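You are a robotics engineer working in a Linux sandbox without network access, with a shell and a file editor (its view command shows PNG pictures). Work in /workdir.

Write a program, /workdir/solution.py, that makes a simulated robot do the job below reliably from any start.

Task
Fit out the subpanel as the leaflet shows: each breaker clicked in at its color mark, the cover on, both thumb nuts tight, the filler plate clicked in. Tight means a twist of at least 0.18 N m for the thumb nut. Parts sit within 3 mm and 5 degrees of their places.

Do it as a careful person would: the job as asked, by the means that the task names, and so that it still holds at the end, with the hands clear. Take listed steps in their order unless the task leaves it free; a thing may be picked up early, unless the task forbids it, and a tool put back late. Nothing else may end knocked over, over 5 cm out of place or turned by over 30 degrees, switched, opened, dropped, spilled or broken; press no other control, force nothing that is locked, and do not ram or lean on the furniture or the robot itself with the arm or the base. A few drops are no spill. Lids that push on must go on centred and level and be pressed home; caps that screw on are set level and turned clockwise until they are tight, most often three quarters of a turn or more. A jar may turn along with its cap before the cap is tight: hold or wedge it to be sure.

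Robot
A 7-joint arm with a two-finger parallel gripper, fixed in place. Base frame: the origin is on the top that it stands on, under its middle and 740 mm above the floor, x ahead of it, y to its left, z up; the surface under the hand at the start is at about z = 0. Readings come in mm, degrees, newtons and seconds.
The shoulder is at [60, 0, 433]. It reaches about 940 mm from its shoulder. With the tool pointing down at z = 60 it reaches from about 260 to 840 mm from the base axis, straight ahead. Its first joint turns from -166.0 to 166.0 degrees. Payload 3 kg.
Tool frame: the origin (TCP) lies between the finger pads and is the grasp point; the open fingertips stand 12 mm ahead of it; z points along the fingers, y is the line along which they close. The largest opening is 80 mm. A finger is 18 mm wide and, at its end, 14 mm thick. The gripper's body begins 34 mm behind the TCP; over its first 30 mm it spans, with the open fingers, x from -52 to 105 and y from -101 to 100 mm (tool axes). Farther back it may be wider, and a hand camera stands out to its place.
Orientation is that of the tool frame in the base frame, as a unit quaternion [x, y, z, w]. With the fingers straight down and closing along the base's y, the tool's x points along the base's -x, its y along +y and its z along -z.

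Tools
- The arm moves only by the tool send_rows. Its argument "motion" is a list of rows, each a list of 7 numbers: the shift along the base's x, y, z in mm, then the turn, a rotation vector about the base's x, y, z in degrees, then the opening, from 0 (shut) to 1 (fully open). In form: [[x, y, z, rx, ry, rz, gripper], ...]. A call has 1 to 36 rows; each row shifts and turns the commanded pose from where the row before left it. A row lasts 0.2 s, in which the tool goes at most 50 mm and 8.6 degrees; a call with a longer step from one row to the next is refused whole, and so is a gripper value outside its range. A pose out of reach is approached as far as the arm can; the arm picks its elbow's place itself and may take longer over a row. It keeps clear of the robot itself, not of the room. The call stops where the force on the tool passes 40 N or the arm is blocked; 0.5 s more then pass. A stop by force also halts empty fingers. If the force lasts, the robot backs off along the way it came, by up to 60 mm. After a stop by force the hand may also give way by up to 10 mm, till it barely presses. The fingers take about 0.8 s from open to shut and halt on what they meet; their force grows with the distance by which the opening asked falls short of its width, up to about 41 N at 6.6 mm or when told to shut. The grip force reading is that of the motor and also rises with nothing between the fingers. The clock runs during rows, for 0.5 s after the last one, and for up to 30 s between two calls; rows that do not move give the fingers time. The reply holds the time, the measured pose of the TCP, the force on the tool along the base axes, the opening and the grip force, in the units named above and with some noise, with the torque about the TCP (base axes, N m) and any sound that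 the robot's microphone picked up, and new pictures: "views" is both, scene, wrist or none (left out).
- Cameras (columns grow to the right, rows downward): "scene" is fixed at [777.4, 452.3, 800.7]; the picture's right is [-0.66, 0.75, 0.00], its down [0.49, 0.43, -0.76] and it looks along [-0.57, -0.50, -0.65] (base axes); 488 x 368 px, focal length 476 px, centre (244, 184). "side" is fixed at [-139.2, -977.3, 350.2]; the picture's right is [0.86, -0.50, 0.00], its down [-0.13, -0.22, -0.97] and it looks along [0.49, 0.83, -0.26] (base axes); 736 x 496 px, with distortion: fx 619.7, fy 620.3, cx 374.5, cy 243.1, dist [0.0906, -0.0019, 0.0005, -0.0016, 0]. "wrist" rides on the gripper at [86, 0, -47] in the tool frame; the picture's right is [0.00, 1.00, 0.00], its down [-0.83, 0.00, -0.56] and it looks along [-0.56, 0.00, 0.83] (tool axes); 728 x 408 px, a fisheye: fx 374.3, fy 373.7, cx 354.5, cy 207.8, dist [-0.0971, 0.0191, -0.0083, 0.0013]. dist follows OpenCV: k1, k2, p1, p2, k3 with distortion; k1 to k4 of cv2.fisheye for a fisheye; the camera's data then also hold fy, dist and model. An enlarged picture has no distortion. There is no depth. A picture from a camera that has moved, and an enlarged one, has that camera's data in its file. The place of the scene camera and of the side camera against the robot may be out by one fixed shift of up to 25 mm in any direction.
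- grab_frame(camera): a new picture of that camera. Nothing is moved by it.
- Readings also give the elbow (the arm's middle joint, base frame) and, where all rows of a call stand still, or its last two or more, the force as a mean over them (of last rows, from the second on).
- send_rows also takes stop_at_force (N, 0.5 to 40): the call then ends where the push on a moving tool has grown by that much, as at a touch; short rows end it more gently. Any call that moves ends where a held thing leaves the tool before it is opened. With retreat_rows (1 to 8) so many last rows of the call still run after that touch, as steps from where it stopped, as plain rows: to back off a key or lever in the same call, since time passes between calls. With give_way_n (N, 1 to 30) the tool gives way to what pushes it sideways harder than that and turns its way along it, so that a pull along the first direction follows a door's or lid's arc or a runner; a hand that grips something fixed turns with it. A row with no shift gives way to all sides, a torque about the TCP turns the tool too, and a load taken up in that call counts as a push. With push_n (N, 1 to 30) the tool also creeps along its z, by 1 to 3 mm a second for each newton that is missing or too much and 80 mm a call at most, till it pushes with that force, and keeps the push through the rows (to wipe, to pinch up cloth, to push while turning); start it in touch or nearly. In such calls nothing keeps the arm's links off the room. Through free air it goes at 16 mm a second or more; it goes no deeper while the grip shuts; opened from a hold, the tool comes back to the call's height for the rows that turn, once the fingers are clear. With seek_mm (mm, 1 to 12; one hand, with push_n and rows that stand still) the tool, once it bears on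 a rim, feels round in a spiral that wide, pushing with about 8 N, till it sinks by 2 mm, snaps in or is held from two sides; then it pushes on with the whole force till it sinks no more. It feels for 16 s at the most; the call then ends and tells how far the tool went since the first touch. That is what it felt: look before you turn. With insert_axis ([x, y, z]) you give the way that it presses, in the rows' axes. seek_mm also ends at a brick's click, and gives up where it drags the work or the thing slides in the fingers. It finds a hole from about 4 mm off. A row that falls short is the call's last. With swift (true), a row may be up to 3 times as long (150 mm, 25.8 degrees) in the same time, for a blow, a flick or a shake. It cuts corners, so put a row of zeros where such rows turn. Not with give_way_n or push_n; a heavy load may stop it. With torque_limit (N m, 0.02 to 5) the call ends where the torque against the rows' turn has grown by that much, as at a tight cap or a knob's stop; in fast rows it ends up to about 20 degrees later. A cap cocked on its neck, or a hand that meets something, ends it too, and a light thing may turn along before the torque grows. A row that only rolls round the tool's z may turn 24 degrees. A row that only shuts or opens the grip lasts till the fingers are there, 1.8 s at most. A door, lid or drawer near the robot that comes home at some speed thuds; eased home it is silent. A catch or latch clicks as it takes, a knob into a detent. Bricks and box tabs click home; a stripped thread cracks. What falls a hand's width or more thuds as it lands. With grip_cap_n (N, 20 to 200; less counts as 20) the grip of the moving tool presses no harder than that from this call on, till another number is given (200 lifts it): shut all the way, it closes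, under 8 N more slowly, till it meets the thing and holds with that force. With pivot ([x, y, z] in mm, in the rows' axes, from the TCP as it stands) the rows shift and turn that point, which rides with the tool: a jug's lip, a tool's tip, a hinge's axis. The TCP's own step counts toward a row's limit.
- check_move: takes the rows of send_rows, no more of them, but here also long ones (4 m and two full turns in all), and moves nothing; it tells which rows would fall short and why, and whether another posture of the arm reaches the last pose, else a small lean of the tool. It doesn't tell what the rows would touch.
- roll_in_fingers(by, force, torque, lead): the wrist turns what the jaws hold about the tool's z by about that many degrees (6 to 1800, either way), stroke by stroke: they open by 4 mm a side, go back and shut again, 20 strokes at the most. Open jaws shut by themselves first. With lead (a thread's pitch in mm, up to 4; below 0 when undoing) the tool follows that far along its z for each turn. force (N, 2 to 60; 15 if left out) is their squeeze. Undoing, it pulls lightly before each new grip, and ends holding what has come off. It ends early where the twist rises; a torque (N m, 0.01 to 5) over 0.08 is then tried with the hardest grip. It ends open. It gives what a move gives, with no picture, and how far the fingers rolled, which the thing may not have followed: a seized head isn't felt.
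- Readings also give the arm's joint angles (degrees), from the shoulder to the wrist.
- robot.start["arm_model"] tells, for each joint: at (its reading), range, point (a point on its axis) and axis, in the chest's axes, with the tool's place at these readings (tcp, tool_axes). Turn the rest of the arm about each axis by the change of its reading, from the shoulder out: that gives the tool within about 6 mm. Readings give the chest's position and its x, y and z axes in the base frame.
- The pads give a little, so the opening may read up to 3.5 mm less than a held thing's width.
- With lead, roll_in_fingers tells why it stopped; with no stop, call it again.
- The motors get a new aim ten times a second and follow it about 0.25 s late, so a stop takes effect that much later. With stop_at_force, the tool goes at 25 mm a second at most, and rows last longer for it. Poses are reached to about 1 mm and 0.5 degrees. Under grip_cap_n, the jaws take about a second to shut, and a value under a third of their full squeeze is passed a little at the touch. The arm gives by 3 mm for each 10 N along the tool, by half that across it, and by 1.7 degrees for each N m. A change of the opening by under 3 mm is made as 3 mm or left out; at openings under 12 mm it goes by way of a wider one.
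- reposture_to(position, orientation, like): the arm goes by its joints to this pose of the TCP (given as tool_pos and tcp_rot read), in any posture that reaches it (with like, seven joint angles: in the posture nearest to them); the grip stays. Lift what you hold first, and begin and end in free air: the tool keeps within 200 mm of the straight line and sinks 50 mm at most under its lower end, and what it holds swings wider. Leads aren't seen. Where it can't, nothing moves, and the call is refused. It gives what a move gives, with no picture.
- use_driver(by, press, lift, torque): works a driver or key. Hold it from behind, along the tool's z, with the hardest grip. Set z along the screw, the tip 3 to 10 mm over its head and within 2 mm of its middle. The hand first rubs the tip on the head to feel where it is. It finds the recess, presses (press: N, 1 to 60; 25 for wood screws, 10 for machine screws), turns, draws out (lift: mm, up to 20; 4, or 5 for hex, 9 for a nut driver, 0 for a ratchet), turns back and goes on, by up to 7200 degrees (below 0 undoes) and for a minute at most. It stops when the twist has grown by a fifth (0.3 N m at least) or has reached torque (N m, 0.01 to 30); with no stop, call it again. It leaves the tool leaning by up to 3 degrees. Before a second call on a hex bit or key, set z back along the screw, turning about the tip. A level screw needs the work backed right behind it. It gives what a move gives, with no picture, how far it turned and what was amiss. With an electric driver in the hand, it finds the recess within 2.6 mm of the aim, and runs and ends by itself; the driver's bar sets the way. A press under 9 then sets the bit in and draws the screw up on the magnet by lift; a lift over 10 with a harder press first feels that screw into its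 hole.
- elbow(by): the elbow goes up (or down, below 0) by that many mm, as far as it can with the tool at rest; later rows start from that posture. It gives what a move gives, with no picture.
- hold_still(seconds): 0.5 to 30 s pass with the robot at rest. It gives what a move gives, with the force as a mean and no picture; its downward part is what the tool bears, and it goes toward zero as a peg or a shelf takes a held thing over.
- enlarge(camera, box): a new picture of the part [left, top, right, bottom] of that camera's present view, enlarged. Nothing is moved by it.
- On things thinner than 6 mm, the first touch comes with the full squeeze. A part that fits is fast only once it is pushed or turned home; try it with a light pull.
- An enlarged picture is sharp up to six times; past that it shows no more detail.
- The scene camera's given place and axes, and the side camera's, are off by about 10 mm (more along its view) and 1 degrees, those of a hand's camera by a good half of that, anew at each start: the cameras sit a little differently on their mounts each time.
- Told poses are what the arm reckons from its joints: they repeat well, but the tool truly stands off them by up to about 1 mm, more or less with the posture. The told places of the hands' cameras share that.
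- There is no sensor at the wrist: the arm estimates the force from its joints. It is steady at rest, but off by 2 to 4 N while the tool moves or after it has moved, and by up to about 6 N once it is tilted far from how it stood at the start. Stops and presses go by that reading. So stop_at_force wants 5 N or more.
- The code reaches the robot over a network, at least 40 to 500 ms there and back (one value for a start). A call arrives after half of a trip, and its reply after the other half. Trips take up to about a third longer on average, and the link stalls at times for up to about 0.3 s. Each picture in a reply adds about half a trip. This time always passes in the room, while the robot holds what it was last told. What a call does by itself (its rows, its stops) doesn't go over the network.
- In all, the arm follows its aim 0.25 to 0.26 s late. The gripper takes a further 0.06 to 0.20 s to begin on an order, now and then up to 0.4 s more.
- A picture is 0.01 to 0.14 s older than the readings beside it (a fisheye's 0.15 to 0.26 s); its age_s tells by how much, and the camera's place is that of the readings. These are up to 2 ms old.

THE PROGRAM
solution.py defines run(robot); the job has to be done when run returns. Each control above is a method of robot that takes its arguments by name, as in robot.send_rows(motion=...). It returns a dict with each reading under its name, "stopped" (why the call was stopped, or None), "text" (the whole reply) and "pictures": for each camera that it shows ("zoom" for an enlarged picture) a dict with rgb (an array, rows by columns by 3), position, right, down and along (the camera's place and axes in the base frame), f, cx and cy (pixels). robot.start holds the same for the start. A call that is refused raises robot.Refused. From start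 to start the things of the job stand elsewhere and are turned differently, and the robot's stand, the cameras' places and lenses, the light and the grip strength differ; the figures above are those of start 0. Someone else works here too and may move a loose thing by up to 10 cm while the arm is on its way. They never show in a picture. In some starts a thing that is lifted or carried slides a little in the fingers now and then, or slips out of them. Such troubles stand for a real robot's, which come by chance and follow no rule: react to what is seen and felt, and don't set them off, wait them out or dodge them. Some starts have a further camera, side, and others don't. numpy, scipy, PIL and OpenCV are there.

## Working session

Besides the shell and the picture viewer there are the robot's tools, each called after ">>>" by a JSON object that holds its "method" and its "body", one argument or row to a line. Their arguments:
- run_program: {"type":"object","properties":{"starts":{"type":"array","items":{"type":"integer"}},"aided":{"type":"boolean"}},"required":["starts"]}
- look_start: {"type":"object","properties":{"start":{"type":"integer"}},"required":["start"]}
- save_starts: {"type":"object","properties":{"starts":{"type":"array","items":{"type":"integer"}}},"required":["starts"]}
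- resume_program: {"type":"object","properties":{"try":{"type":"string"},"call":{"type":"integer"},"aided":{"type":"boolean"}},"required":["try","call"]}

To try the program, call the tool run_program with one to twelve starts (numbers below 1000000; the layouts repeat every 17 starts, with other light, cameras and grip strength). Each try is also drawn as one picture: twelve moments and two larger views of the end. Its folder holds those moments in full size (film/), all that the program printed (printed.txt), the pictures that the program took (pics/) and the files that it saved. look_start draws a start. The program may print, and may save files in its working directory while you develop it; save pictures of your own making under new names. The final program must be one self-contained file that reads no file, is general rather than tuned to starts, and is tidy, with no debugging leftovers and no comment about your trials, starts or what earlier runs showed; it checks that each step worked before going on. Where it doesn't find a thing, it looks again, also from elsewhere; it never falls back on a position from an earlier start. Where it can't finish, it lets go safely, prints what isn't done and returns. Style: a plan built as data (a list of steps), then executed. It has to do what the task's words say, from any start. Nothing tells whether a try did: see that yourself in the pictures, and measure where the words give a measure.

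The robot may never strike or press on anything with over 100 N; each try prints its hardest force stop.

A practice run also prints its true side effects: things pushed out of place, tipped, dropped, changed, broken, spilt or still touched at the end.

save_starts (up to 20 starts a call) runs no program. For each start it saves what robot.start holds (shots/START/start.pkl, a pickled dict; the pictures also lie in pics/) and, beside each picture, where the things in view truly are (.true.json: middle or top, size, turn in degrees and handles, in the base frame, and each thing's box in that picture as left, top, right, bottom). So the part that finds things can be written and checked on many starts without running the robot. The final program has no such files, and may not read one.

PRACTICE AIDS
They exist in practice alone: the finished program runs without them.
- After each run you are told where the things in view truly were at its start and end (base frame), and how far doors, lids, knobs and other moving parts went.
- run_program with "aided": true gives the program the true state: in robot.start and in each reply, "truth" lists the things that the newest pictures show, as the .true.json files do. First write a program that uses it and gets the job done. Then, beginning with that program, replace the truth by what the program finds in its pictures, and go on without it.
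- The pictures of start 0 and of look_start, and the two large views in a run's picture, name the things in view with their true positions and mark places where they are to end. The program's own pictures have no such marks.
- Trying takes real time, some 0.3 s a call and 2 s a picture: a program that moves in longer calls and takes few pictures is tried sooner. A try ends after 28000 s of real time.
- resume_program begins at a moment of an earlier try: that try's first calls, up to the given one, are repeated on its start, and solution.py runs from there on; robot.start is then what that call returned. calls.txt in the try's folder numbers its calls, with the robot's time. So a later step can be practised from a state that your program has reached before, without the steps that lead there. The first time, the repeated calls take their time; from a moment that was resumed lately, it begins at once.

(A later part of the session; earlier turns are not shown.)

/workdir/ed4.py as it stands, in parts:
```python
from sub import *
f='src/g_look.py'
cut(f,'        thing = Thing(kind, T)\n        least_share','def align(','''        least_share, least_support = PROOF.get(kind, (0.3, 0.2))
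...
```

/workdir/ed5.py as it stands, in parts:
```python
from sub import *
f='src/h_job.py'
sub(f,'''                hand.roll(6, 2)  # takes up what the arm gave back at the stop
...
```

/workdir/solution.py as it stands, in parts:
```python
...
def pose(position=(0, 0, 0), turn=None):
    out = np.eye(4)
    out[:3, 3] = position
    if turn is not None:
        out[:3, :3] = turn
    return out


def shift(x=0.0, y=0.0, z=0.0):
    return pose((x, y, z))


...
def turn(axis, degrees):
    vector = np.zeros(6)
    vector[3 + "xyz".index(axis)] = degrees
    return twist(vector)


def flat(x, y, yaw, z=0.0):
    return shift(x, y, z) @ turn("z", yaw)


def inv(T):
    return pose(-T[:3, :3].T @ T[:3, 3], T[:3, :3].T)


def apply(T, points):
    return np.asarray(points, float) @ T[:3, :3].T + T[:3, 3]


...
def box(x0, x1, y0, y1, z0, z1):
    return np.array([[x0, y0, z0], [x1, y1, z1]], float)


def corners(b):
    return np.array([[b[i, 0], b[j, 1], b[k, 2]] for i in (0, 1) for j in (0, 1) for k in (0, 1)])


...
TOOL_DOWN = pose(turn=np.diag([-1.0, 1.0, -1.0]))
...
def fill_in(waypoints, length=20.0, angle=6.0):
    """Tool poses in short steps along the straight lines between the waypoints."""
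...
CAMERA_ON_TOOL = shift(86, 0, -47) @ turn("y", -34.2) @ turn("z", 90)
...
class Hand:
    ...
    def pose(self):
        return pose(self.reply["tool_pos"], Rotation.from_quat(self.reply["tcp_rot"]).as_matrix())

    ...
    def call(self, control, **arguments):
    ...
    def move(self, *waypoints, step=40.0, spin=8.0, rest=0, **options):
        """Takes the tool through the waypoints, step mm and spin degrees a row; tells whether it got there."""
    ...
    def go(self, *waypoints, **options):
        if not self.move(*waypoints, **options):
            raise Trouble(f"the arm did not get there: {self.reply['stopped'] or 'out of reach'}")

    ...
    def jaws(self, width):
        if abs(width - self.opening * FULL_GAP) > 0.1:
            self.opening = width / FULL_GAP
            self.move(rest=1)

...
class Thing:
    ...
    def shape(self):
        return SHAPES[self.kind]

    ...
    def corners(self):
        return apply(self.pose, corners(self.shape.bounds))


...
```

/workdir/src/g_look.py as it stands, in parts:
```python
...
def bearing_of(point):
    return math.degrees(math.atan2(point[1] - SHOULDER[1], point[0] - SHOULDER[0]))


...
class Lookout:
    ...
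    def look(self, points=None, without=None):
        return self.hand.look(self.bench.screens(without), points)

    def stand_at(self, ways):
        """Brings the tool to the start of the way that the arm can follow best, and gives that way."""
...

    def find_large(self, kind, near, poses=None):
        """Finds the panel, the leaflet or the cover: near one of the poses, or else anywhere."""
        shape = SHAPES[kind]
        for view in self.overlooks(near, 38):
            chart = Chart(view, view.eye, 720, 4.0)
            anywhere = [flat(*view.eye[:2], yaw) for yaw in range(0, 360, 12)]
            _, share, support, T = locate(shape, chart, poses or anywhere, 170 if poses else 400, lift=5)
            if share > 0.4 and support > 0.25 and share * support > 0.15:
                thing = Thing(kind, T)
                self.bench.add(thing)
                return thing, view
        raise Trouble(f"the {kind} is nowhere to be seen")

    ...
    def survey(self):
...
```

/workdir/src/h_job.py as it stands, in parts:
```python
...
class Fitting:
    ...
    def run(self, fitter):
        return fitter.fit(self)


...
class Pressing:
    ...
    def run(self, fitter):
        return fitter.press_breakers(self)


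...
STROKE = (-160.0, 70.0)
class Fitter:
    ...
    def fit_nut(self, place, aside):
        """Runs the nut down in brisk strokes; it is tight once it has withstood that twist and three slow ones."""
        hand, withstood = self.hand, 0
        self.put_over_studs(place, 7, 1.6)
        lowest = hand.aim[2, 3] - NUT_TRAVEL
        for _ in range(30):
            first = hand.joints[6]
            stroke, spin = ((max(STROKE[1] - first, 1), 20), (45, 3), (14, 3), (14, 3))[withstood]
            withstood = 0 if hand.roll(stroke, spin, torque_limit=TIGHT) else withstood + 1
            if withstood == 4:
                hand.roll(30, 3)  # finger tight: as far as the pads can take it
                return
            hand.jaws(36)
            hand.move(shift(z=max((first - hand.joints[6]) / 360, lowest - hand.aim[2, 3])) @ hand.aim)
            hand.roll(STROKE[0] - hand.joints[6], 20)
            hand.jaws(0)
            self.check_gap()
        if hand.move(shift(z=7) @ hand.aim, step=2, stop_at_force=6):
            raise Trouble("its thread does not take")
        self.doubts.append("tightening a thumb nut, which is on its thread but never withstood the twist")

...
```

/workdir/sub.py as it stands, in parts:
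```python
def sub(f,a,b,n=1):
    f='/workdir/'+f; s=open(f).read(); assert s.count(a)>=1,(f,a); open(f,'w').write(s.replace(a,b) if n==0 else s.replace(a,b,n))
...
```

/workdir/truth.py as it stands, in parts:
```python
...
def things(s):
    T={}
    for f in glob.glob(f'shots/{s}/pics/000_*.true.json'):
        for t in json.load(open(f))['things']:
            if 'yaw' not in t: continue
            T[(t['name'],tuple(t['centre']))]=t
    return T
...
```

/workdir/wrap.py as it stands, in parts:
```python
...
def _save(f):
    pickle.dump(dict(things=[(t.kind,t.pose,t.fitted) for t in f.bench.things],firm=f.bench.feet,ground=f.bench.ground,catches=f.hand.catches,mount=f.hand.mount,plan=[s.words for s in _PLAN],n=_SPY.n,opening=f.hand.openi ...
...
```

View /workdir/pics.png

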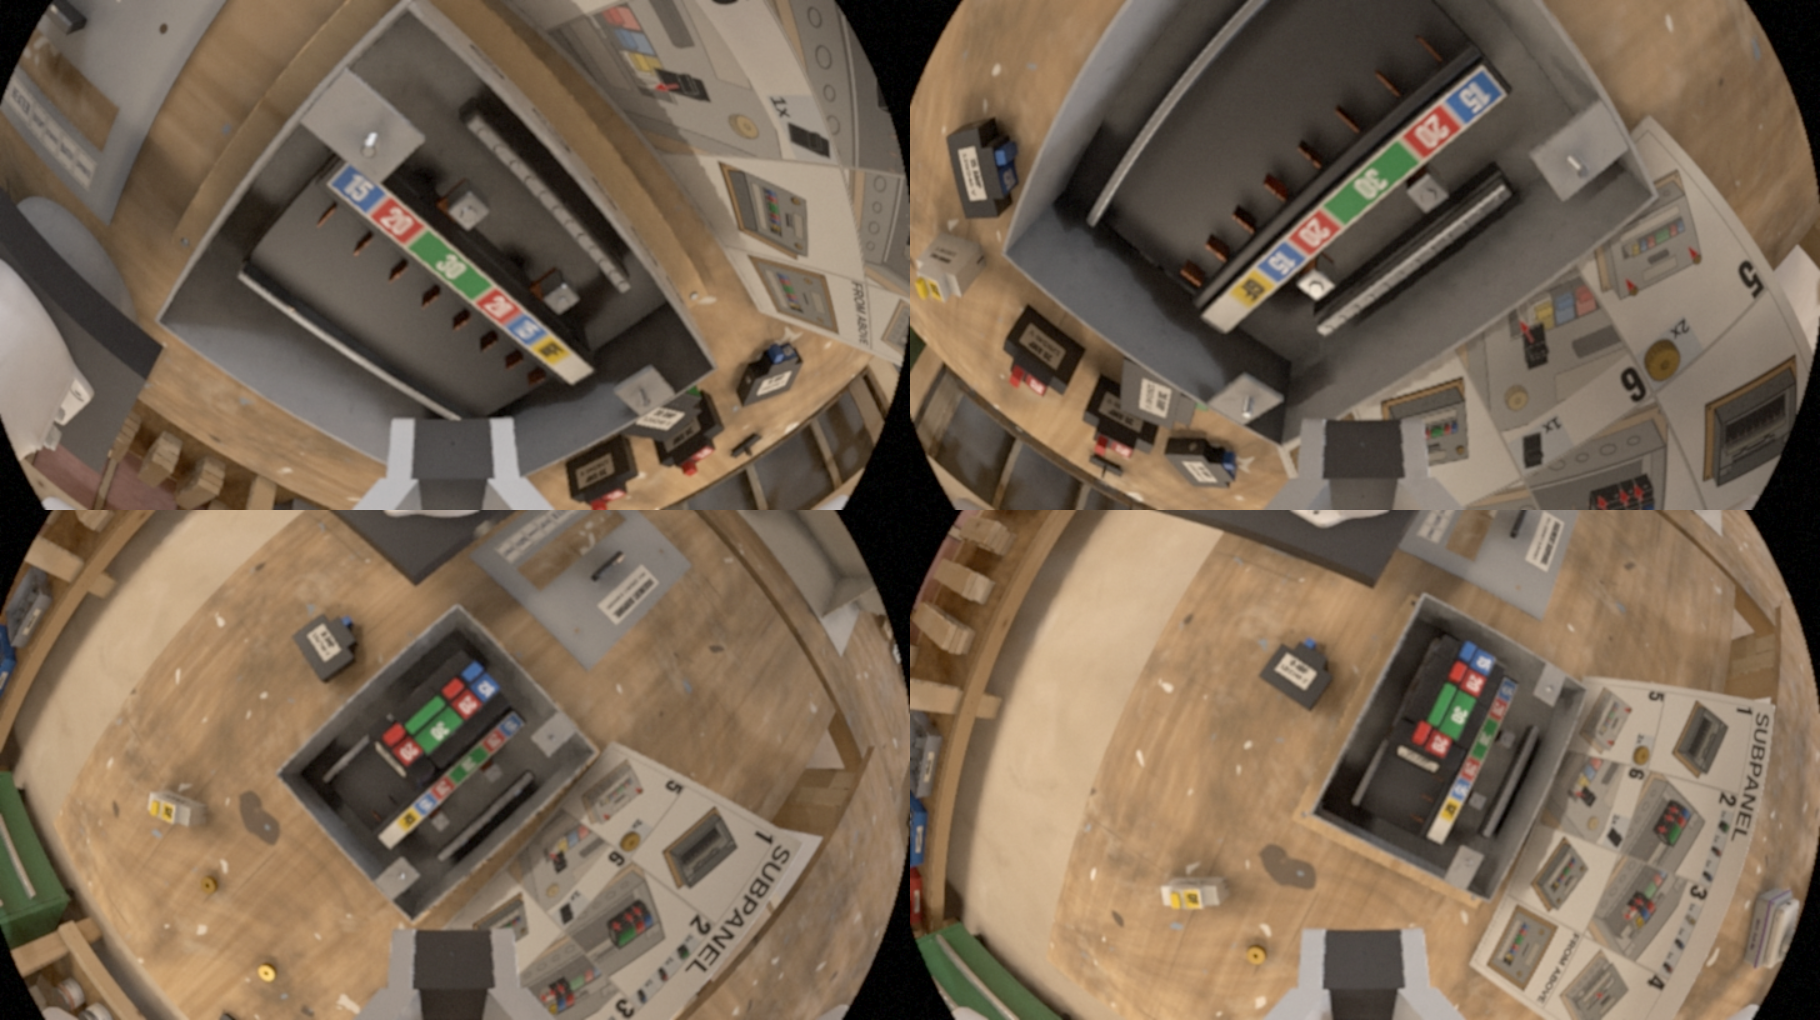

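```bash
cd /workdir && cp -r src src_030 && cp solution.py solution_030.py && cat sub.py && python3 - <<'E'
from sub import *
sub('src/h_job.py','stroke, spin = ((max(STROKE[1] - first, 1), 20), (45, 3), (14, 3), (14, 3))[withstood]','stroke, spin = (45, 3) if withstood else (max(STROKE[1] - first, 1), 20)')
sub('src/g_look.py','''    def find_large(self''','''    def side_views(self, point, half):
        """Enlarged pictures from three sides of what lies within half of the point."""
        self.hand.jaws(0)
        for side in (180, 60, -60):
            cameras = [flat(*point[:2], bearing_of(point) + side + aside, point[2]) @ turn("y", 20)
                       @ shift(z=190 + half) @ TOOL_DOWN @ turn("z", roll)
                       for aside, roll in product((0, 30, -30), range(0, 360, 45))]
            if self.stand_at([[camera @ inv(CAMERA_ON_TOOL)] for camera in cameras]):
                yield self.look(point + corners(box(-half, half, -half, half, 0, 0)) * 0.8)

    def find_large(self''')
E
cat > exp_drop.py <<'E'
import re,zlib
m=re.findall(r'start(\d+)',os.getcwd()); seed=int(m[-1]) if m else zlib.crc32(robot.start['pictures']['wrist']['rgb'].tobytes())
print('cwd',os.getcwd(),'seed',seed)
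rng=np.random.default_rng(seed)
f.lookout.survey(); _save(f)
panel=f.lookout.panel.pose
class Dropped(Exception): pass
MODE=[None]; N=[0]
plain=f.carry
def carry(way):
    thing=f.held
    end=way[-1]@inv(f.hold); e=apply(inv(panel),end[:3,3])
    if not MODE[0] or max(abs(e[0])-135,abs(e[1])-110)>0: return plain(way)
    hand.go(shift(z=12)@hand.aim,step=20,stop_at_force=16)
    poses=fill_in([hand.aim,*way],30,8)
    loc=np.array([apply(inv(panel)@P@inv(f.hold),thing.shape.middle) for P in poses])
    over=np.flatnonzero((np.abs(loc[:,0])<150)&(np.abs(loc[:,1])<125))
    if MODE[0]=='bench': k=max(3,over[0]-rng.integers(4,8))
    elif MODE[0]=='any': k=rng.integers(len(poses)//3,len(poses))
    else: k=rng.choice(over)
    k=max(1,k-1)
    rows=hand.rows(poses[:k+3])+[[0.]*6+[0.]]*2
    for r in rows[k:]: r[6]=min(1,(hand.gap+9)/80)
    rows=rows[-36:] if len(rows)<=36 else (hand.call('send_rows',motion=rows[:-30]),rows[-30:])[1]
    hand.call('send_rows',motion=rows); hand.opening=rows[-1][6]; hand.move(rest=3); hand.aim=hand.pose
    f.bench.things.remove(thing); f.held=None
    print('DROP',thing.kind,'at',loc[k].round(),'of',k,len(poses))
    raise Dropped(thing.kind)
f.carry=carry
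def record(kind):
    at=hand.pose[:3,3].copy(); hand.go(shift(z=70)@hand.aim)
    point=apply(panel,[0,0,50 if 'breaker' in kind else 95]); half=170
    if kind=='cover' or MODE[0]=='bench': point=at*[1,1,0]+[0,0,40]; half=260 if kind=='cover' else 170
    views=[]
    def pic(v): return dict(rgb=v.rgb,position=v.told[:3,3],right=v.told[:3,0],down=v.told[:3,1],along=v.told[:3,2],f=v.focal[0],fy=v.focal[1],cx=v.centre[0],cy=v.centre[1],dist=v.fisheye,model='fisheye' if v.fisheye is not None else None,tool=hand.pose)
    truth={}
    for v in f.lookout.side_views(point,half):
        w=f.lookout.look(); views.append((pic(v),pic(w)))
        for t in robot.truth or []: truth[(t['name'],tuple(t['centre']))]=t
    N[0]+=1
    pickle.dump(dict(kind=kind,at=at,point=point,half=half,views=views,truth=list(truth.values()),mount=hand.mount,things=[(t.kind,t.pose,t.fitted) for t in f.bench.things],feet=f.bench.feet),open(f'drop_{N[0]}.pkl','wb'))
    print('TRUTH',[(t['name'],apply(inv(panel),t['centre']).round(),t.get('tilt')) for t in truth.values() if 'tilt' in t and np.linalg.norm(np.array(t['centre'])-point)<half])
def do(step,mode):
    MODE[0]=mode
    try: step.run(f)
    except Dropped as d: record(d.args[0])
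steps=[s for s in _PLAN if isinstance(s,Fitting)]
if seed%3:
    k=seed%4
    for s in steps[:k]: do(s,None)
    for s in steps[k:k+3]: do(s,'panel')
    do(steps[6],'any')
else:
    do(steps[0],None); do(steps[6],None); do(steps[7],'panel'); do(steps[8],'bench'); do(steps[9],'panel')
E
echo '{"exp":"/workdir/exp_drop.py","recovers":12}' > opt.json; ./mk.sh wrap.py; python3 -c "import ast;ast.parse(open('solution.py').read());ast.parse(open('exp_drop.py').read())"; cat fake.py | head -70
```

```text
def sub(f,a,b,n=1):
    f='/workdir/'+f; s=open(f).read(); assert s.count(a)>=1,(f,a); open(f,'w').write(s.replace(a,b) if n==0 else s.replace(a,b,n))
def cut(f,a,z,b):
    """replace from a up to (not including) z"""
    f='/workdir/'+f; s=open(f).read(); i=s.index(a); j=s.index(z,i+1) if z else len(s); open(f,'w').write(s[:i]+b+s[j:])
"""Kinematic stand-in for the robot: runs the real Fitter logic with true poses instead of pictures."""
import os
exec(open('dev.py').read())
L=pickle.load(open('layouts.pkl','rb'))
PIC=json.load(open('runs/019_start1013/pics/022_wrist.json'))
class Fake:
    class Refused(Exception): pass
    def __init__(s,q): s.q=np.array(q,float); s.gap=80.; s.t=0; s.n=0; s.aim=tool_at(s.q); s.start=s.reply(); s.width=0
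    def reply(s,stop=None,text=''):
        T=tool_at(s.q); s.n+=1
        return {'tool_pos':T[:3,3].tolist(),'tcp_rot':Rotation.from_matrix(T[:3,:3]).as_quat().tolist(),'joint angles':s.q.tolist(),'finger_gap':s.gap,'force':[0,0,0],'moment':[0,0,0],'stopped':stop,'text':text}
    def send_rows(s,motion,**o):
        for r in motion:
            B=pose(s.aim[:3,3]+r[:3],twist([0,0,0,*r[3:6]])[:3,:3]@s.aim[:3,:3])
            if np.abs(r[:6]).max()>0:
                p=follow(s.q,fill_in([s.aim,B],15,4))
                if not len(p): s.aim=tool_at(s.q); return s.reply(None,'out of reach')
                s.q=p[0,-1]
            s.aim=B; s.gap=max(r[6]*80,s.width); s.t+=.2 if 'stop_at_force' not in o else max(.2,np.linalg.norm(r[:3])/25)
        s.t+=.7
        return s.reply()
    def check_move(s,motion): return {'text':''}
    def reposture_to(s,position,orientation,like):
        s.t+=1+np.abs(s.q-like).max()/45; s.q=np.array(like); s.aim=tool_at(s.q); return s.reply()
def view_at(hand,screens):
    C=hand.pose@CAMERA_ON_TOOL
    return View(dict(PIC,rgb=np.zeros((408,728,3),np.uint8),position=C[:3,3],right=C[:3,0],down=C[:3,1],along=C[:3,2]),np.eye(4),[*screens,(hand.pose,finger_boxes(hand.gap)+PALM_BOXES)])
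def play(name,items,q0,upto=99,verbose=False):
    robot=Fake(q0); f=Fitter(robot); lk=f.lookout; truth=[Thing(k,T) for k,T in items]; log=[]; t0=time.time()
    looks=[0]
    def look(points=None,without=None): looks[0]+=1; return view_at(f.hand,f.bench.screens(without))
    lk.look=look
    def visible(v,t,share):
        scr=v.screens; v.screens=[s for s in scr if s[1] is not t.shape.boxes]+[(o.pose,o.shape.boxes) for o in truth if o is not t and o.kind in PARTS]
        P=apply(t.pose,t.shape.spots[::3]); ok=v.shows(v.project(P),10)&~v.hides(P); v.screens=scr
        return ok.mean()>share
    def find_large(kind,near,poses=None):
        t=[t for t in truth if t.kind==kind][0]
        for v in lk.overlooks(near,38):
            if visible(v,t,.6) and np.linalg.norm((t.middle-v.eye)[:2])<400: f.bench.add(t); return t,v
        raise Trouble('no '+kind)
    def find_parts(kinds,near):
        n=0
        for v in lk.overlooks(near,20):
            n+=1
            for t in truth:
                if t.kind in PARTS and t not in f.bench.things and visible(v,t,.85) and np.linalg.norm((t.middle-v.eye)[:2])<520: f.bench.add(t)
            if not lk.missing(kinds): break
        log.append(f'looks{n}'+str(lk.missing(kinds) or ''))
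    lk.find_large=find_large; lk.find_parts=find_parts
    g=globals(); g['align']=lambda m,p,s:(m,p); g['refine']=lambda sh,v,T,*a:(T,1); g['locate']=lambda sh,c,poses,*a,**k:(1,1,1,poses[0]); g['Chart']=lambda *a,**k:None
    lk.confirm=lambda t:True; lk.hold_of=lambda t,h:(h,1)
    def take(t,leg): f.reach_for(t,leg); robot.width=leg.grip.width; f.hand.jaws(0); f.held,f.hold,f.trail=t,leg.grip.hold,[f.hand.aim]
    def lower(T,**k): f.hand.go(T); return 0
    def let_go(at,plain=f.let_go): w=robot.width; robot.width=0; plain(at)
    def slide(t,leg): f.reach_for(t,leg); f.hand.go(leg.way[-1]); t.pose=leg.goal
    def fasten(self,place,aside): f.hand.go(place@f.hold)
    def run_leg(step,t,leg,aside,plain=f.run_leg):
        log.append(('D' if not leg.grip.width else 'F' if leg.final else 'U' if leg.goal[2,2]>.9 else 'H')); plain(step,t,leg,aside)
    f.take,f.lower,f.let_go,f.slide,f.run_leg=take,lower,let_go,slide,run_leg
    plan=build_plan()[:upto]
    for s in plan: s.fasten=fasten
    def do(step,plain=f.fit):
        log.append(' '+step.kind[0]+':'); r=plain(step)
        if not r: log.append('FAIL')
        return r
    f.fit=do
    try: lk.survey(); log.append(f' t{robot.t:.0f} v{looks[0]}'); execute(f,plan)
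    except Trouble as t:
        import traceback; log.append(f' GIVEUP {t} {[x.name for x in traceback.extract_tb(t.__traceback__)][1:]} {robot.q.round()}')
```

>>> {"method": "run_program", "body": {
  "starts": [5000,5001,5002,5003,5004,5005,5006,5007,5008,5009,5010,5011],
  "aided": true
}}

```text
start 5000: the program ran to its end; ended at 328 s after 221 calls; force stops 0; side effects: none; picture: runs/031_start5000/film.png
truly, at the start (base frame, mm): subpanel cover middle [271.0, 45.0, 13.0], turned -92.0 degrees; fifteen-amp breaker middle [261.0, -518.0, 12.0], turned -61.0 degrees; twenty-amp breaker middle [142.0, -547.0, 38.0], turned -65.0 degrees; double breaker middle [395.0, -497.0, 25.0], turned 166.0 degrees; twenty-amp breaker middle [400.0, -591.0, 12.0], turned 122.0 degrees; fifteen-amp breaker middle [421.0, -693.0, 12.0], turned 111.0 degrees; ground fault breaker middle [257.0, -663.0, 12.0], turned 28.0 degrees; thumb nut middle [179.0, -720.0, 8.0], turned 160.0 degrees; thumb nut middle [353.0, -773.0, 8.0], turned 3.0 degrees; filler plate middle [498.0, -720.0, 13.0], turned 169.0 degrees; subpanel leaflet middle [584.0, -327.0, 133.0], turned -93.0 degrees
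truly, at the end (base frame, mm): subpanel cover middle [346.0, -66.0, 64.0], turned -92.0 degrees; fifteen-amp breaker middle [260.0, -520.0, 12.0], turned 88.0 degrees; twenty-amp breaker middle [256.0, -486.0, 39.0], turned -94.0 degrees; double breaker middle [348.0, -501.0, 25.0], turned 167.0 degrees; twenty-amp breaker middle [400.0, -592.0, 12.0], turned 124.0 degrees; fifteen-amp breaker middle [293.0, -222.0, 63.0], turned 0.0 degrees; ground fault breaker middle [257.0, -663.0, 12.0], turned 28.0 degrees; thumb nut middle [179.0, -720.0, 8.0], turned 160.0 degrees; thumb nut middle [353.0, -773.0, 8.0], turned 3.0 degrees; filler plate middle [498.0, -720.0, 13.0], turned 169.0 degrees; subpanel leaflet middle [584.0, -327.0, 133.0], turned -93.0 degrees
truly, parts that move: cordless heat gun trigger slides from 0 (shut) to 8 (open) mm: -0 at the start, -0 to -0 on the way, -0 at the end

start 5001: the program ran to its end; ended at 401 s after 209 calls; force stops 0; side effects: none; picture: runs/031_start5001/film.png
truly, at the start (base frame, mm): subpanel cover middle [289.0, 187.0, 13.0], turned -120.0 degrees; fifteen-amp breaker middle [175.0, -340.0, 12.0], turned 118.0 degrees; twenty-amp breaker middle [228.0, -498.0, 12.0], turned -116.0 degrees; double breaker middle [336.0, -364.0, 25.0], turned 56.0 degrees; twenty-amp breaker middle [369.0, -495.0, 38.0], turned -118.0 degrees; fifteen-amp breaker middle [472.0, -460.0, 37.0], turned -96.0 degrees; ground fault breaker middle [86.0, -526.0, 12.0], turned -54.0 degrees; thumb nut middle [119.0, -624.0, 8.0], turned 94.0 degrees; thumb nut middle [395.0, -686.0, 8.0], turned 152.0 degrees; filler plate middle [485.0, -535.0, 13.0], turned 92.0 degrees
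truly, at the end (base frame, mm): subpanel cover middle [310.0, -150.0, 105.0], turned -90.0 degrees; fifteen-amp breaker middle [175.0, -340.0, 12.0], turned 118.0 degrees; twenty-amp breaker middle [228.0, -498.0, 12.0], turned -116.0 degrees; double breaker middle [336.0, -364.0, 25.0], turned 56.0 degrees; twenty-amp breaker middle [369.0, -495.0, 38.0], turned -118.0 degrees; fifteen-amp breaker middle [280.0, -61.0, 77.0], turned -89.0 degrees; ground fault breaker middle [86.0, -526.0, 12.0], turned -54.0 degrees; thumb nut middle [395.0, -270.0, 103.0], turned 61.0 degrees; thumb nut middle [405.0, -378.0, 8.0], turned 89.0 degrees; filler plate middle [337.0, -153.0, 130.0], turned 94.0 degrees; subpanel leaflet middle [593.0, -154.0, 133.0], turned -94.0 degrees
truly, parts that move: cordless heat gun trigger slides from 0 (shut) to 8 (open) mm: -0 at the start, -0 to -0 on the way, -0 at the end; auger drill chuck turns from 0 (shut) to 360 (open) degrees: 0 at the start, 0 to 0 on the way, 0 at the end

start 5002: the program ran to its end; ended at 541 s after 340 calls; force stops 0; side effects: none; picture: runs/031_start5002/film.png
truly, at the start (base frame, mm): subpanel cover middle [235.0, 509.0, 13.0], turned -77.0 degrees; fifteen-amp breaker middle [199.0, -81.0, 12.0], turned -159.0 degrees; twenty-amp breaker middle [320.0, -132.0, 12.0], turned 102.0 degrees; double breaker middle [442.0, -59.0, 25.0], turned -51.0 degrees; twenty-amp breaker middle [490.0, -173.0, 12.0], turned -105.0 degrees; fifteen-amp breaker middle [350.0, -257.0, 12.0], turned -130.0 degrees; ground fault breaker middle [239.0, -247.0, 12.0], turned 120.0 degrees; thumb nut middle [120.0, -252.0, 8.0], turned 161.0 degrees; thumb nut middle [215.0, -380.0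, 8.0], turned 157.0 degrees; filler plate middle [430.0, -274.0, 13.0], turned 179.0 degrees
truly, at the end (base frame, mm): subpanel cover middle [437.0, 254.0, 82.0], turned -87.0 degrees; fifteen-amp breaker middle [291.0, 78.0, 124.0], turned -60.0 degrees; twenty-amp breaker middle [252.0, 31.0, 78.0], turned -90.0 degrees; double breaker middle [278.0, 100.0, 85.0], turned -150.0 degrees; twenty-amp breaker middle [280.0, 213.0, 78.0], turned -90.0 degrees; fifteen-amp breaker middle [280.0, 239.0, 77.0], turned -90.0 degrees; ground fault breaker middle [239.0, -247.0, 12.0], turned 120.0 degrees; thumb nut middle [120.0, -252.0, 8.0], turned 161.0 degrees; thumb nut middle [215.0, -380.0, 8.0], turned 157.0 degrees; filler plate middle [430.0, -274.0, 13.0], turned 179.0 degrees; subpanel leaflet middle [616.0, 147.0, 133.0], turned -91.0 degrees; cordless heat gun trigger middle [885.0, 176.0, 302.0], slid to -0.0 (shut 0.0, open 8.0); cordless heat gun middle [874.0, 194.0, 286.0], turned 120.0 degrees
truly, parts that move: cordless heat gun trigger slides from 0 (shut) to 8 (open) mm: -0 at the start, -0 to -0 on the way, -0 at the end; auger drill chuck turns from 0 (shut) to 360 (open) degrees: 0 at the start, 0 to 0 on the way, 0 at the end

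start 5003: the program ran to its end; ended at 607 s after 399 calls; force stops 1, the hardest at 40 N; side effects: none; picture: runs/031_start5003/film.png
truly, at the start (base frame, mm): subpanel cover middle [7.0, 339.0, 13.0], turned -15.0 degrees; fifteen-amp breaker middle [521.0, 117.0, 12.0], turned 90.0 degrees; twenty-amp breaker middle [617.0, 155.0, 38.0], turned -1.0 degrees; double breaker middle [549.0, 335.0, 25.0], turned -98.0 degrees; twenty-amp breaker middle [665.0, 335.0, 38.0], turned -19.0 degrees; fifteen-amp breaker middle [737.0, 512.0, 12.0], turned 125.0 degrees; ground fault breaker middle [713.0, 171.0, 12.0], turned -97.0 degrees; thumb nut middle [864.0, 205.0, 8.0], turned 165.0 degrees; thumb nut middle [796.0, 279.0, 8.0], turned 23.0 degrees; filler plate middle [771.0, 356.0, 13.0], turned 140.0 degrees
truly, at the end (base frame, mm): subpanel cover middle [60.0, 385.0, 19.0], turned -13.0 degrees; fifteen-amp breaker middle [261.0, 280.0, 77.0], turned 0.0 degrees; twenty-amp breaker middle [287.0, 280.0, 78.0], turned 0.0 degrees; double breaker middle [325.0, 280.0, 77.0], turned 0.0 degrees; twenty-amp breaker middle [441.0, 283.0, 61.0], turned -55.0 degrees; fifteen-amp breaker middle [461.0, 241.0, 116.0], turned 2.0 degrees; ground fault breaker middle [510.0, 138.0, 12.0], turned -133.0 degrees; thumb nut middle [864.0, 205.0, 8.0], turned 165.0 degrees; thumb nut middle [796.0, 279.0, 8.0], turned 23.0 degrees; filler plate middle [771.0, 356.0, 13.0], turned 140.0 degrees; subpanel leaflet middle [296.0, 608.0, 133.0], turned -1.0 degrees
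truly, parts that move: cordless heat gun trigger slides from 0 (shut) to 8 (open) mm: -0 at the start, -0 to -0 on the way, -0 at the end

start 5004: the program ran to its end; ended at 462 s after 247 calls; force stops 0; side effects: none; picture: runs/031_start5004/film.png
truly, at the start (base frame, mm): subpanel cover middle [243.0, 105.0, 13.0], turned -89.0 degrees; fifteen-amp breaker middle [125.0, -424.0, 12.0], turned 76.0 degrees; twenty-amp breaker middle [248.0, -552.0, 38.0], turned -89.0 degrees; double breaker middle [357.0, -470.0, 25.0], turned 53.0 degrees; twenty-amp breaker middle [351.0, -567.0, 38.0], turned -79.0 degrees; fifteen-amp breaker middle [467.0, -592.0, 12.0], turned 89.0 degrees; ground fault breaker middle [112.0, -551.0, 37.0], turned -58.0 degrees; thumb nut middle [217.0, -597.0, 8.0], turned -164.0 degrees; thumb nut middle [362.0, -623.0, 8.0], turned 133.0 degrees; filler plate middle [393.0, -765.0, 13.0], turned -77.0 degrees; subpanel leaflet middle [554.0, -268.0, 133.0], turned -85.0 degrees
truly, at the end (base frame, mm): subpanel cover middle [310.0, -251.0, 105.0], turned -90.0 degrees; fifteen-amp breaker middle [280.0, -161.0, 77.0], turned -90.0 degrees; twenty-amp breaker middle [248.0, -552.0, 38.0], turned -89.0 degrees; double breaker middle [357.0, -470.0, 25.0], turned 53.0 degrees; twenty-amp breaker middle [351.0, -567.0, 38.0], turned -79.0 degrees; fifteen-amp breaker middle [467.0, -592.0, 12.0], turned 89.0 degrees; ground fault breaker middle [112.0, -551.0, 37.0], turned -58.0 degrees; thumb nut middle [159.0, -408.0, 8.0], turned 170.0 degrees; thumb nut middle [429.0, -398.0, 20.0], turned 95.0 degrees; filler plate middle [244.0, -360.0, 108.0], turned 93.0 degrees; subpanel leaflet middle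 [554.0, -268.0, 133.0], turned -85.0 degrees
truly, parts that move: cordless heat gun trigger slides from 0 (shut) to 8 (open) mm: -0 at the start, -0 to -0 on the way, -0 at the end

start 5005: the program ran to its end; ended at 1399 s after 761 calls; force stops 0; side effects: none; picture: runs/031_start5005/film.png
truly, at the start (base frame, mm): subpanel cover middle [257.0, 203.0, 13.0], turned -76.0 degrees; fifteen-amp breaker middle [69.0, -326.0, 12.0], turned -44.0 degrees; twenty-amp breaker middle [120.0, -462.0, 12.0], turned 82.0 degrees; double breaker middle [373.0, -390.0, 25.0], turned 49.0 degrees; twenty-amp breaker middle [252.0, -475.0, 38.0], turned -98.0 degrees; fifteen-amp breaker middle [442.0, -506.0, 12.0], turned 110.0 degrees; ground fault breaker middle [265.0, -352.0, 12.0], turned 47.0 degrees; thumb nut middle [107.0, -553.0, 8.0], turned -147.0 degrees; thumb nut middle [212.0, -537.0, 8.0], turned 104.0 degrees; filler plate middle [343.0, -491.0, 13.0], turned -156.0 degrees; subpanel leaflet middle [561.0, -195.0, 133.0], turned -87.0 degrees
truly, at the end (base frame, mm): subpanel cover middle [342.0, 60.0, 71.0], turned -92.0 degrees; fifteen-amp breaker middle [280.0, -61.0, 77.0], turned -91.0 degrees; twenty-amp breaker middle [264.0, -232.0, 58.0], turned 0.0 degrees; double breaker middle [-5.0, -252.0, 38.0], turned -77.0 degrees; twenty-amp breaker middle [273.0, -114.0, 84.0], turned -86.0 degrees; fifteen-amp breaker middle [442.0, -506.0, 12.0], turned 110.0 degrees; ground fault breaker middle [265.0, -352.0, 12.0], turned 47.0 degrees; thumb nut middle [107.0, -553.0, 8.0], turned -147.0 degrees; thumb nut middle [212.0, -537.0, 8.0], turned 104.0 degrees; filler plate middle [343.0, -491.0, 13.0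], turned -156.0 degrees; subpanel leaflet middle [561.0, -195.0, 133.0], turned -87.0 degrees; cordless heat gun trigger middle [885.0, -124.0, 302.0], slid to -0.0 (shut 0.0, open 8.0); cordless heat gun middle [874.0, -106.0, 286.0], turned 120.0 degrees
truly, parts that move: cordless heat gun trigger slides from 0 (shut) to 8 (open) mm: -0 at the start, -0 to -0 on the way, -0 at the end; auger drill chuck turns from 0 (shut) to 360 (open) degrees: 0 at the start, 0 to 0 on the way, 0 at the end; auger drill trigger slides from 0 (shut) to 8 (open) mm: -0 at the start, -0 to -0 on the way, -0 at the end; auger drill direction switch slides from -5 (shut) to 5 (open) mm: 5 at the start, 5 to 5 on the way, 5 at the end

start 5006: the program ran to its end; ended at 326 s after 169 calls; force stops 0; side effects: none; picture: runs/031_start5006/film.png
truly, at the start (base frame, mm): subpanel cover middle [279.0, 216.0, 13.0], turned -119.0 degrees; fifteen-amp breaker middle [112.0, -300.0, 12.0], turned -118.0 degrees; twenty-amp breaker middle [139.0, -419.0, 12.0], turned -73.0 degrees; double breaker middle [405.0, -362.0, 25.0], turned -109.0 degrees; twenty-amp breaker middle [353.0, -506.0, 12.0], turned 105.0 degrees; fifteen-amp breaker middle [498.0, -567.0, 12.0], turned -86.0 degrees; ground fault breaker middle [183.0, -551.0, 12.0], turned -92.0 degrees; thumb nut middle [194.0, -681.0, 8.0], turned 88.0 degrees; thumb nut middle [299.0, -593.0, 8.0], turned -81.0 degrees; filler plate middle [394.0, -689.0, 13.0], turned 54.0 degrees
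truly, at the end (base frame, mm): subpanel cover middle [279.0, 216.0, 13.0], turned -119.0 degrees; fifteen-amp breaker middle [280.0, -61.0, 77.0], turned -90.0 degrees; twenty-amp breaker middle [280.0, -86.0, 78.0], turned -90.0 degrees; double breaker middle [479.0, -7.0, 32.0], turned -170.0 degrees; twenty-amp breaker middle [353.0, -506.0, 12.0], turned 105.0 degrees; fifteen-amp breaker middle [498.0, -567.0, 12.0], turned -86.0 degrees; ground fault breaker middle [183.0, -551.0, 12.0], turned -92.0 degrees; thumb nut middle [194.0, -681.0, 8.0], turned 88.0 degrees; thumb nut middle [299.0, -593.0, 8.0], turned -81.0 degrees; filler plate middle [394.0, -689.0, 13.0], turned 54.0 degrees; subpanel leaflet middle [598.0, -94.0, 133.0], turned -94.0 degrees
truly, parts that move: cordless heat gun trigger slides from 0 (shut) to 8 (open) mm: -0 at the start, -0 to -0 on the way, -0 at the end; auger drill chuck turns from 0 (shut) to 360 (open) degrees: 0 at the start, 0 to 0 on the way, 0 at the end

start 5007: the program ran to its end; ended at 776 s after 458 calls; force stops 0; side effects: sp blank is still touched; picture: runs/031_start5007/film.png
truly, at the start (base frame, mm): subpanel cover middle [247.0, 59.0, 13.0], turned -84.0 degrees; fifteen-amp breaker middle [55.0, -369.0, 12.0], turned -175.0 degrees; twenty-amp breaker middle [157.0, -551.0, 12.0], turned -19.0 degrees; double breaker middle [273.0, -523.0, 37.0], turned -62.0 degrees; twenty-amp breaker middle [448.0, -620.0, 38.0], turned -91.0 degrees; fifteen-amp breaker middle [263.0, -717.0, 12.0], turned -46.0 degrees; ground fault breaker middle [8.0, -562.0, 12.0], turned 127.0 degrees; thumb nut middle [167.0, -732.0, 8.0], turned 86.0 degrees; thumb nut middle [101.0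, -795.0, 8.0], turned 116.0 degrees; filler plate middle [364.0, -613.0, 13.0], turned -100.0 degrees
truly, at the end (base frame, mm): subpanel cover middle [309.0, -300.0, 105.0], turned -90.0 degrees; fifteen-amp breaker middle [280.0, -211.0, 77.0], turned -90.0 degrees; twenty-amp breaker middle [157.0, -551.0, 12.0], turned -19.0 degrees; double breaker middle [273.0, -523.0, 37.0], turned -62.0 degrees; twenty-amp breaker middle [448.0, -620.0, 38.0], turned -91.0 degrees; fifteen-amp breaker middle [263.0, -717.0, 12.0], turned -46.0 degrees; ground fault breaker middle [8.0, -562.0, 12.0], turned 127.0 degrees; thumb nut middle [388.0, -313.0, 103.0], turned 7.0 degrees; thumb nut middle [73.0, -401.0, 8.0], turned 115.0 degrees; filler plate middle [77.0, -401.0, 29.0], turned -119.0 degrees
truly, parts that move: cordless heat gun trigger slides from 0 (shut) to 8 (open) mm: -0 at the start, -0 to -0 on the way, -0 at the end

start 5008: the program ran to its end; ended at 289 s after 183 calls; force stops 0; side effects: none; picture: runs/031_start5008/film.png
truly, at the start (base frame, mm): subpanel cover middle [226.0, 315.0, 13.0], turned -99.0 degrees; fifteen-amp breaker middle [213.0, -256.0, 37.0], turned -97.0 degrees; twenty-amp breaker middle [83.0, -283.0, 12.0], turned 112.0 degrees; double breaker middle [328.0, -253.0, 37.0], turned -67.0 degrees; twenty-amp breaker middle [482.0, -312.0, 12.0], turned -154.0 degrees; fifteen-amp breaker middle [315.0, -449.0, 37.0], turned -86.0 degrees; ground fault breaker middle [150.0, -420.0, 37.0], turned -73.0 degrees; thumb nut middle [240.0, -508.0, 8.0], turned 126.0 degrees; thumb nut middle [291.0, -551.0, 8.0], turned 64.0 degrees; filler plate middle [481.0, -504.0, 13.0], turned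 -7.0 degrees
truly, at the end (base frame, mm): subpanel cover middle [300.0, 290.0, 13.0], turned -97.0 degrees; fifteen-amp breaker middle [272.0, -8.0, 78.0], turned -125.0 degrees; twenty-amp breaker middle [273.0, -117.0, 67.0], turned 100.0 degrees; double breaker middle [290.0, -143.0, 96.0], turned -80.0 degrees; twenty-amp breaker middle [482.0, -312.0, 12.0], turned -154.0 degrees; fifteen-amp breaker middle [315.0, -449.0, 37.0], turned -86.0 degrees; ground fault breaker middle [150.0, -420.0, 37.0], turned -73.0 degrees; thumb nut middle [240.0, -508.0, 8.0], turned 126.0 degrees; thumb nut middle [291.0, -551.0, 8.0], turned 64.0 degrees; filler plate middle [481.0, -504.0, 13.0], turned -7.0 degrees; subpanel leaflet middle [561.0, 4.0, 133.0], turned -81.0 degrees
truly, parts that move: cordless heat gun trigger slides from 0 (shut) to 8 (open) mm: -0 at the start, -0 to -0 on the way, -0 at the end; auger drill chuck turns from 0 (shut) to 360 (open) degrees: 0 at the start, 0 to 0 on the way, 0 at the end

start 5009: the program ran to its end; ended at 491 s after 285 calls; force stops 1, the hardest at 40 N; side effects: none; picture: runs/031_start5009/film.png
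truly, at the start (base frame, mm): subpanel cover middle [-7.0, 314.0, 13.0], turned -13.0 degrees; fifteen-amp breaker middle [425.0, 103.0, 12.0], turned 11.0 degrees; twenty-amp breaker middle [667.0, 254.0, 12.0], turned -49.0 degrees; double breaker middle [593.0, 368.0, 25.0], turned -30.0 degrees; twenty-amp breaker middle [688.0, 381.0, 38.0], turned -8.0 degrees; fifteen-amp breaker middle [769.0, 394.0, 12.0], turned -160.0 degrees; ground fault breaker middle [618.0, 91.0, 12.0], turned -15.0 degrees; thumb nut middle [649.0, -37.0, 8.0], turned 148.0 degrees; thumb nut middle [781.0, 300.0, 8.0], turned 33.0 degrees; filler plate middle [795.0, 192.0, 13.0], turned -143.0 degrees
truly, at the end (base frame, mm): subpanel cover middle [116.0, 367.0, 64.0], turned -3.0 degrees; fifteen-amp breaker middle [261.0, 280.0, 77.0], turned 0.0 degrees; twenty-amp breaker middle [390.0, 288.0, 88.0], turned 6.0 degrees; double breaker middle [332.0, 285.0, 76.0], turned 13.0 degrees; twenty-amp breaker middle [349.0, 389.0, 66.0], turned 90.0 degrees; fifteen-amp breaker middle [769.0, 394.0, 12.0], turned -160.0 degrees; ground fault breaker middle [618.0, 91.0, 12.0], turned -15.0 degrees; thumb nut middle [649.0, -37.0, 8.0], turned 148.0 degrees; thumb nut middle [781.0, 300.0, 8.0], turned 33.0 degrees; filler plate middle [795.0, 192.0, 13.0], turned -143.0 degrees; subpanel leaflet middle [330.0, 601.0, 133.0], turned -3.0 degrees

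start 5010: the program ran to its end; ended at 290 s after 185 calls; force stops 0; side effects: none; picture: runs/031_start5010/film.png
truly, at the start (base frame, mm): subpanel cover middle [239.0, 274.0, 13.0], turned -99.0 degrees; fifteen-amp breaker middle [273.0, -258.0, 12.0], turned 133.0 degrees; twenty-amp breaker middle [138.0, -326.0, 12.0], turned 85.0 degrees; double breaker middle [385.0, -246.0, 25.0], turned -131.0 degrees; twenty-amp breaker middle [384.0, -365.0, 12.0], turned -71.0 degrees; fifteen-amp breaker middle [458.0, -452.0, 37.0], turned -99.0 degrees; ground fault breaker middle [277.0, -464.0, 12.0], turned -140.0 degrees; thumb nut middle [116.0, -591.0, 8.0], turned -11.0 degrees; thumb nut middle [274.0, -562.0, 8.0], turned 108.0 degrees; filler plate middle [367.0, -508.0, 13.0], turned 127.0 degrees
truly, at the end (base frame, mm): 
truly, parts that move: cordless heat gun trigger slides from 0 (shut) to 8 (open) mm: -0 at the start, -0 to -0 on the way, -0 at the end; auger drill chuck turns from 0 (shut) to 360 (open) degrees: 0 at the start, 0 to 0 on the way, 0 at the end

start 5011: the program ran to its end; ended at 695 s after 432 calls; force stops 1, the hardest at 40 N; side effects: none; picture: runs/031_start5011/film.png
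truly, at the start (base frame, mm): subpanel cover middle [42.0, 307.0, 13.0], turned 2.0 degrees; fifteen-amp breaker middle [468.0, 92.0, 12.0], turned -149.0 degrees; twenty-amp breaker middle [585.0, 170.0, 12.0], turned 117.0 degrees; double breaker middle [579.0, 432.0, 25.0], turned 92.0 degrees; twenty-amp breaker middle [599.0, 278.0, 12.0], turned 13.0 degrees; fifteen-amp breaker middle [767.0, 372.0, 37.0], turned -25.0 degrees; ground fault breaker middle [711.0, 112.0, 12.0], turned 97.0 degrees; thumb nut middle [862.0, 87.0, 8.0], turned 128.0 degrees; thumb nut middle [875.0, 198.0, 8.0], turned -171.0 degrees; filler plate middle [804.0, 273.0, 13.0], turned -32.0 degrees
truly, at the end (base frame, mm): subpanel cover middle [128.0, 396.0, 67.0], turned 0.0 degrees; fifteen-amp breaker middle [390.0, 294.0, 63.0], turned -90.0 degrees; twenty-amp breaker middle [546.0, 216.0, 12.0], turned -109.0 degrees; double breaker middle [325.0, 280.0, 77.0], turned 0.0 degrees; twenty-amp breaker middle [287.0, 280.0, 78.0], turned 0.0 degrees; fifteen-amp breaker middle [261.0, 280.0, 77.0], turned 0.0 degrees; ground fault breaker middle [391.0, 252.0, 77.0], turned -92.0 degrees; thumb nut middle [862.0, 87.0, 8.0], turned 128.0 degrees; thumb nut middle [875.0, 198.0, 8.0], turned -171.0 degrees; filler plate middle [804.0, 273.0, 13.0], turned -32.0 degrees; subpanel leaflet middle [421.0, 612.0, 133.0], turned 1.0 degrees
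truly, parts that move: cordless heat gun trigger slides from 0 (shut) to 8 (open) mm: -0 at the start, -0 to -0 on the way, -0 at the end
```

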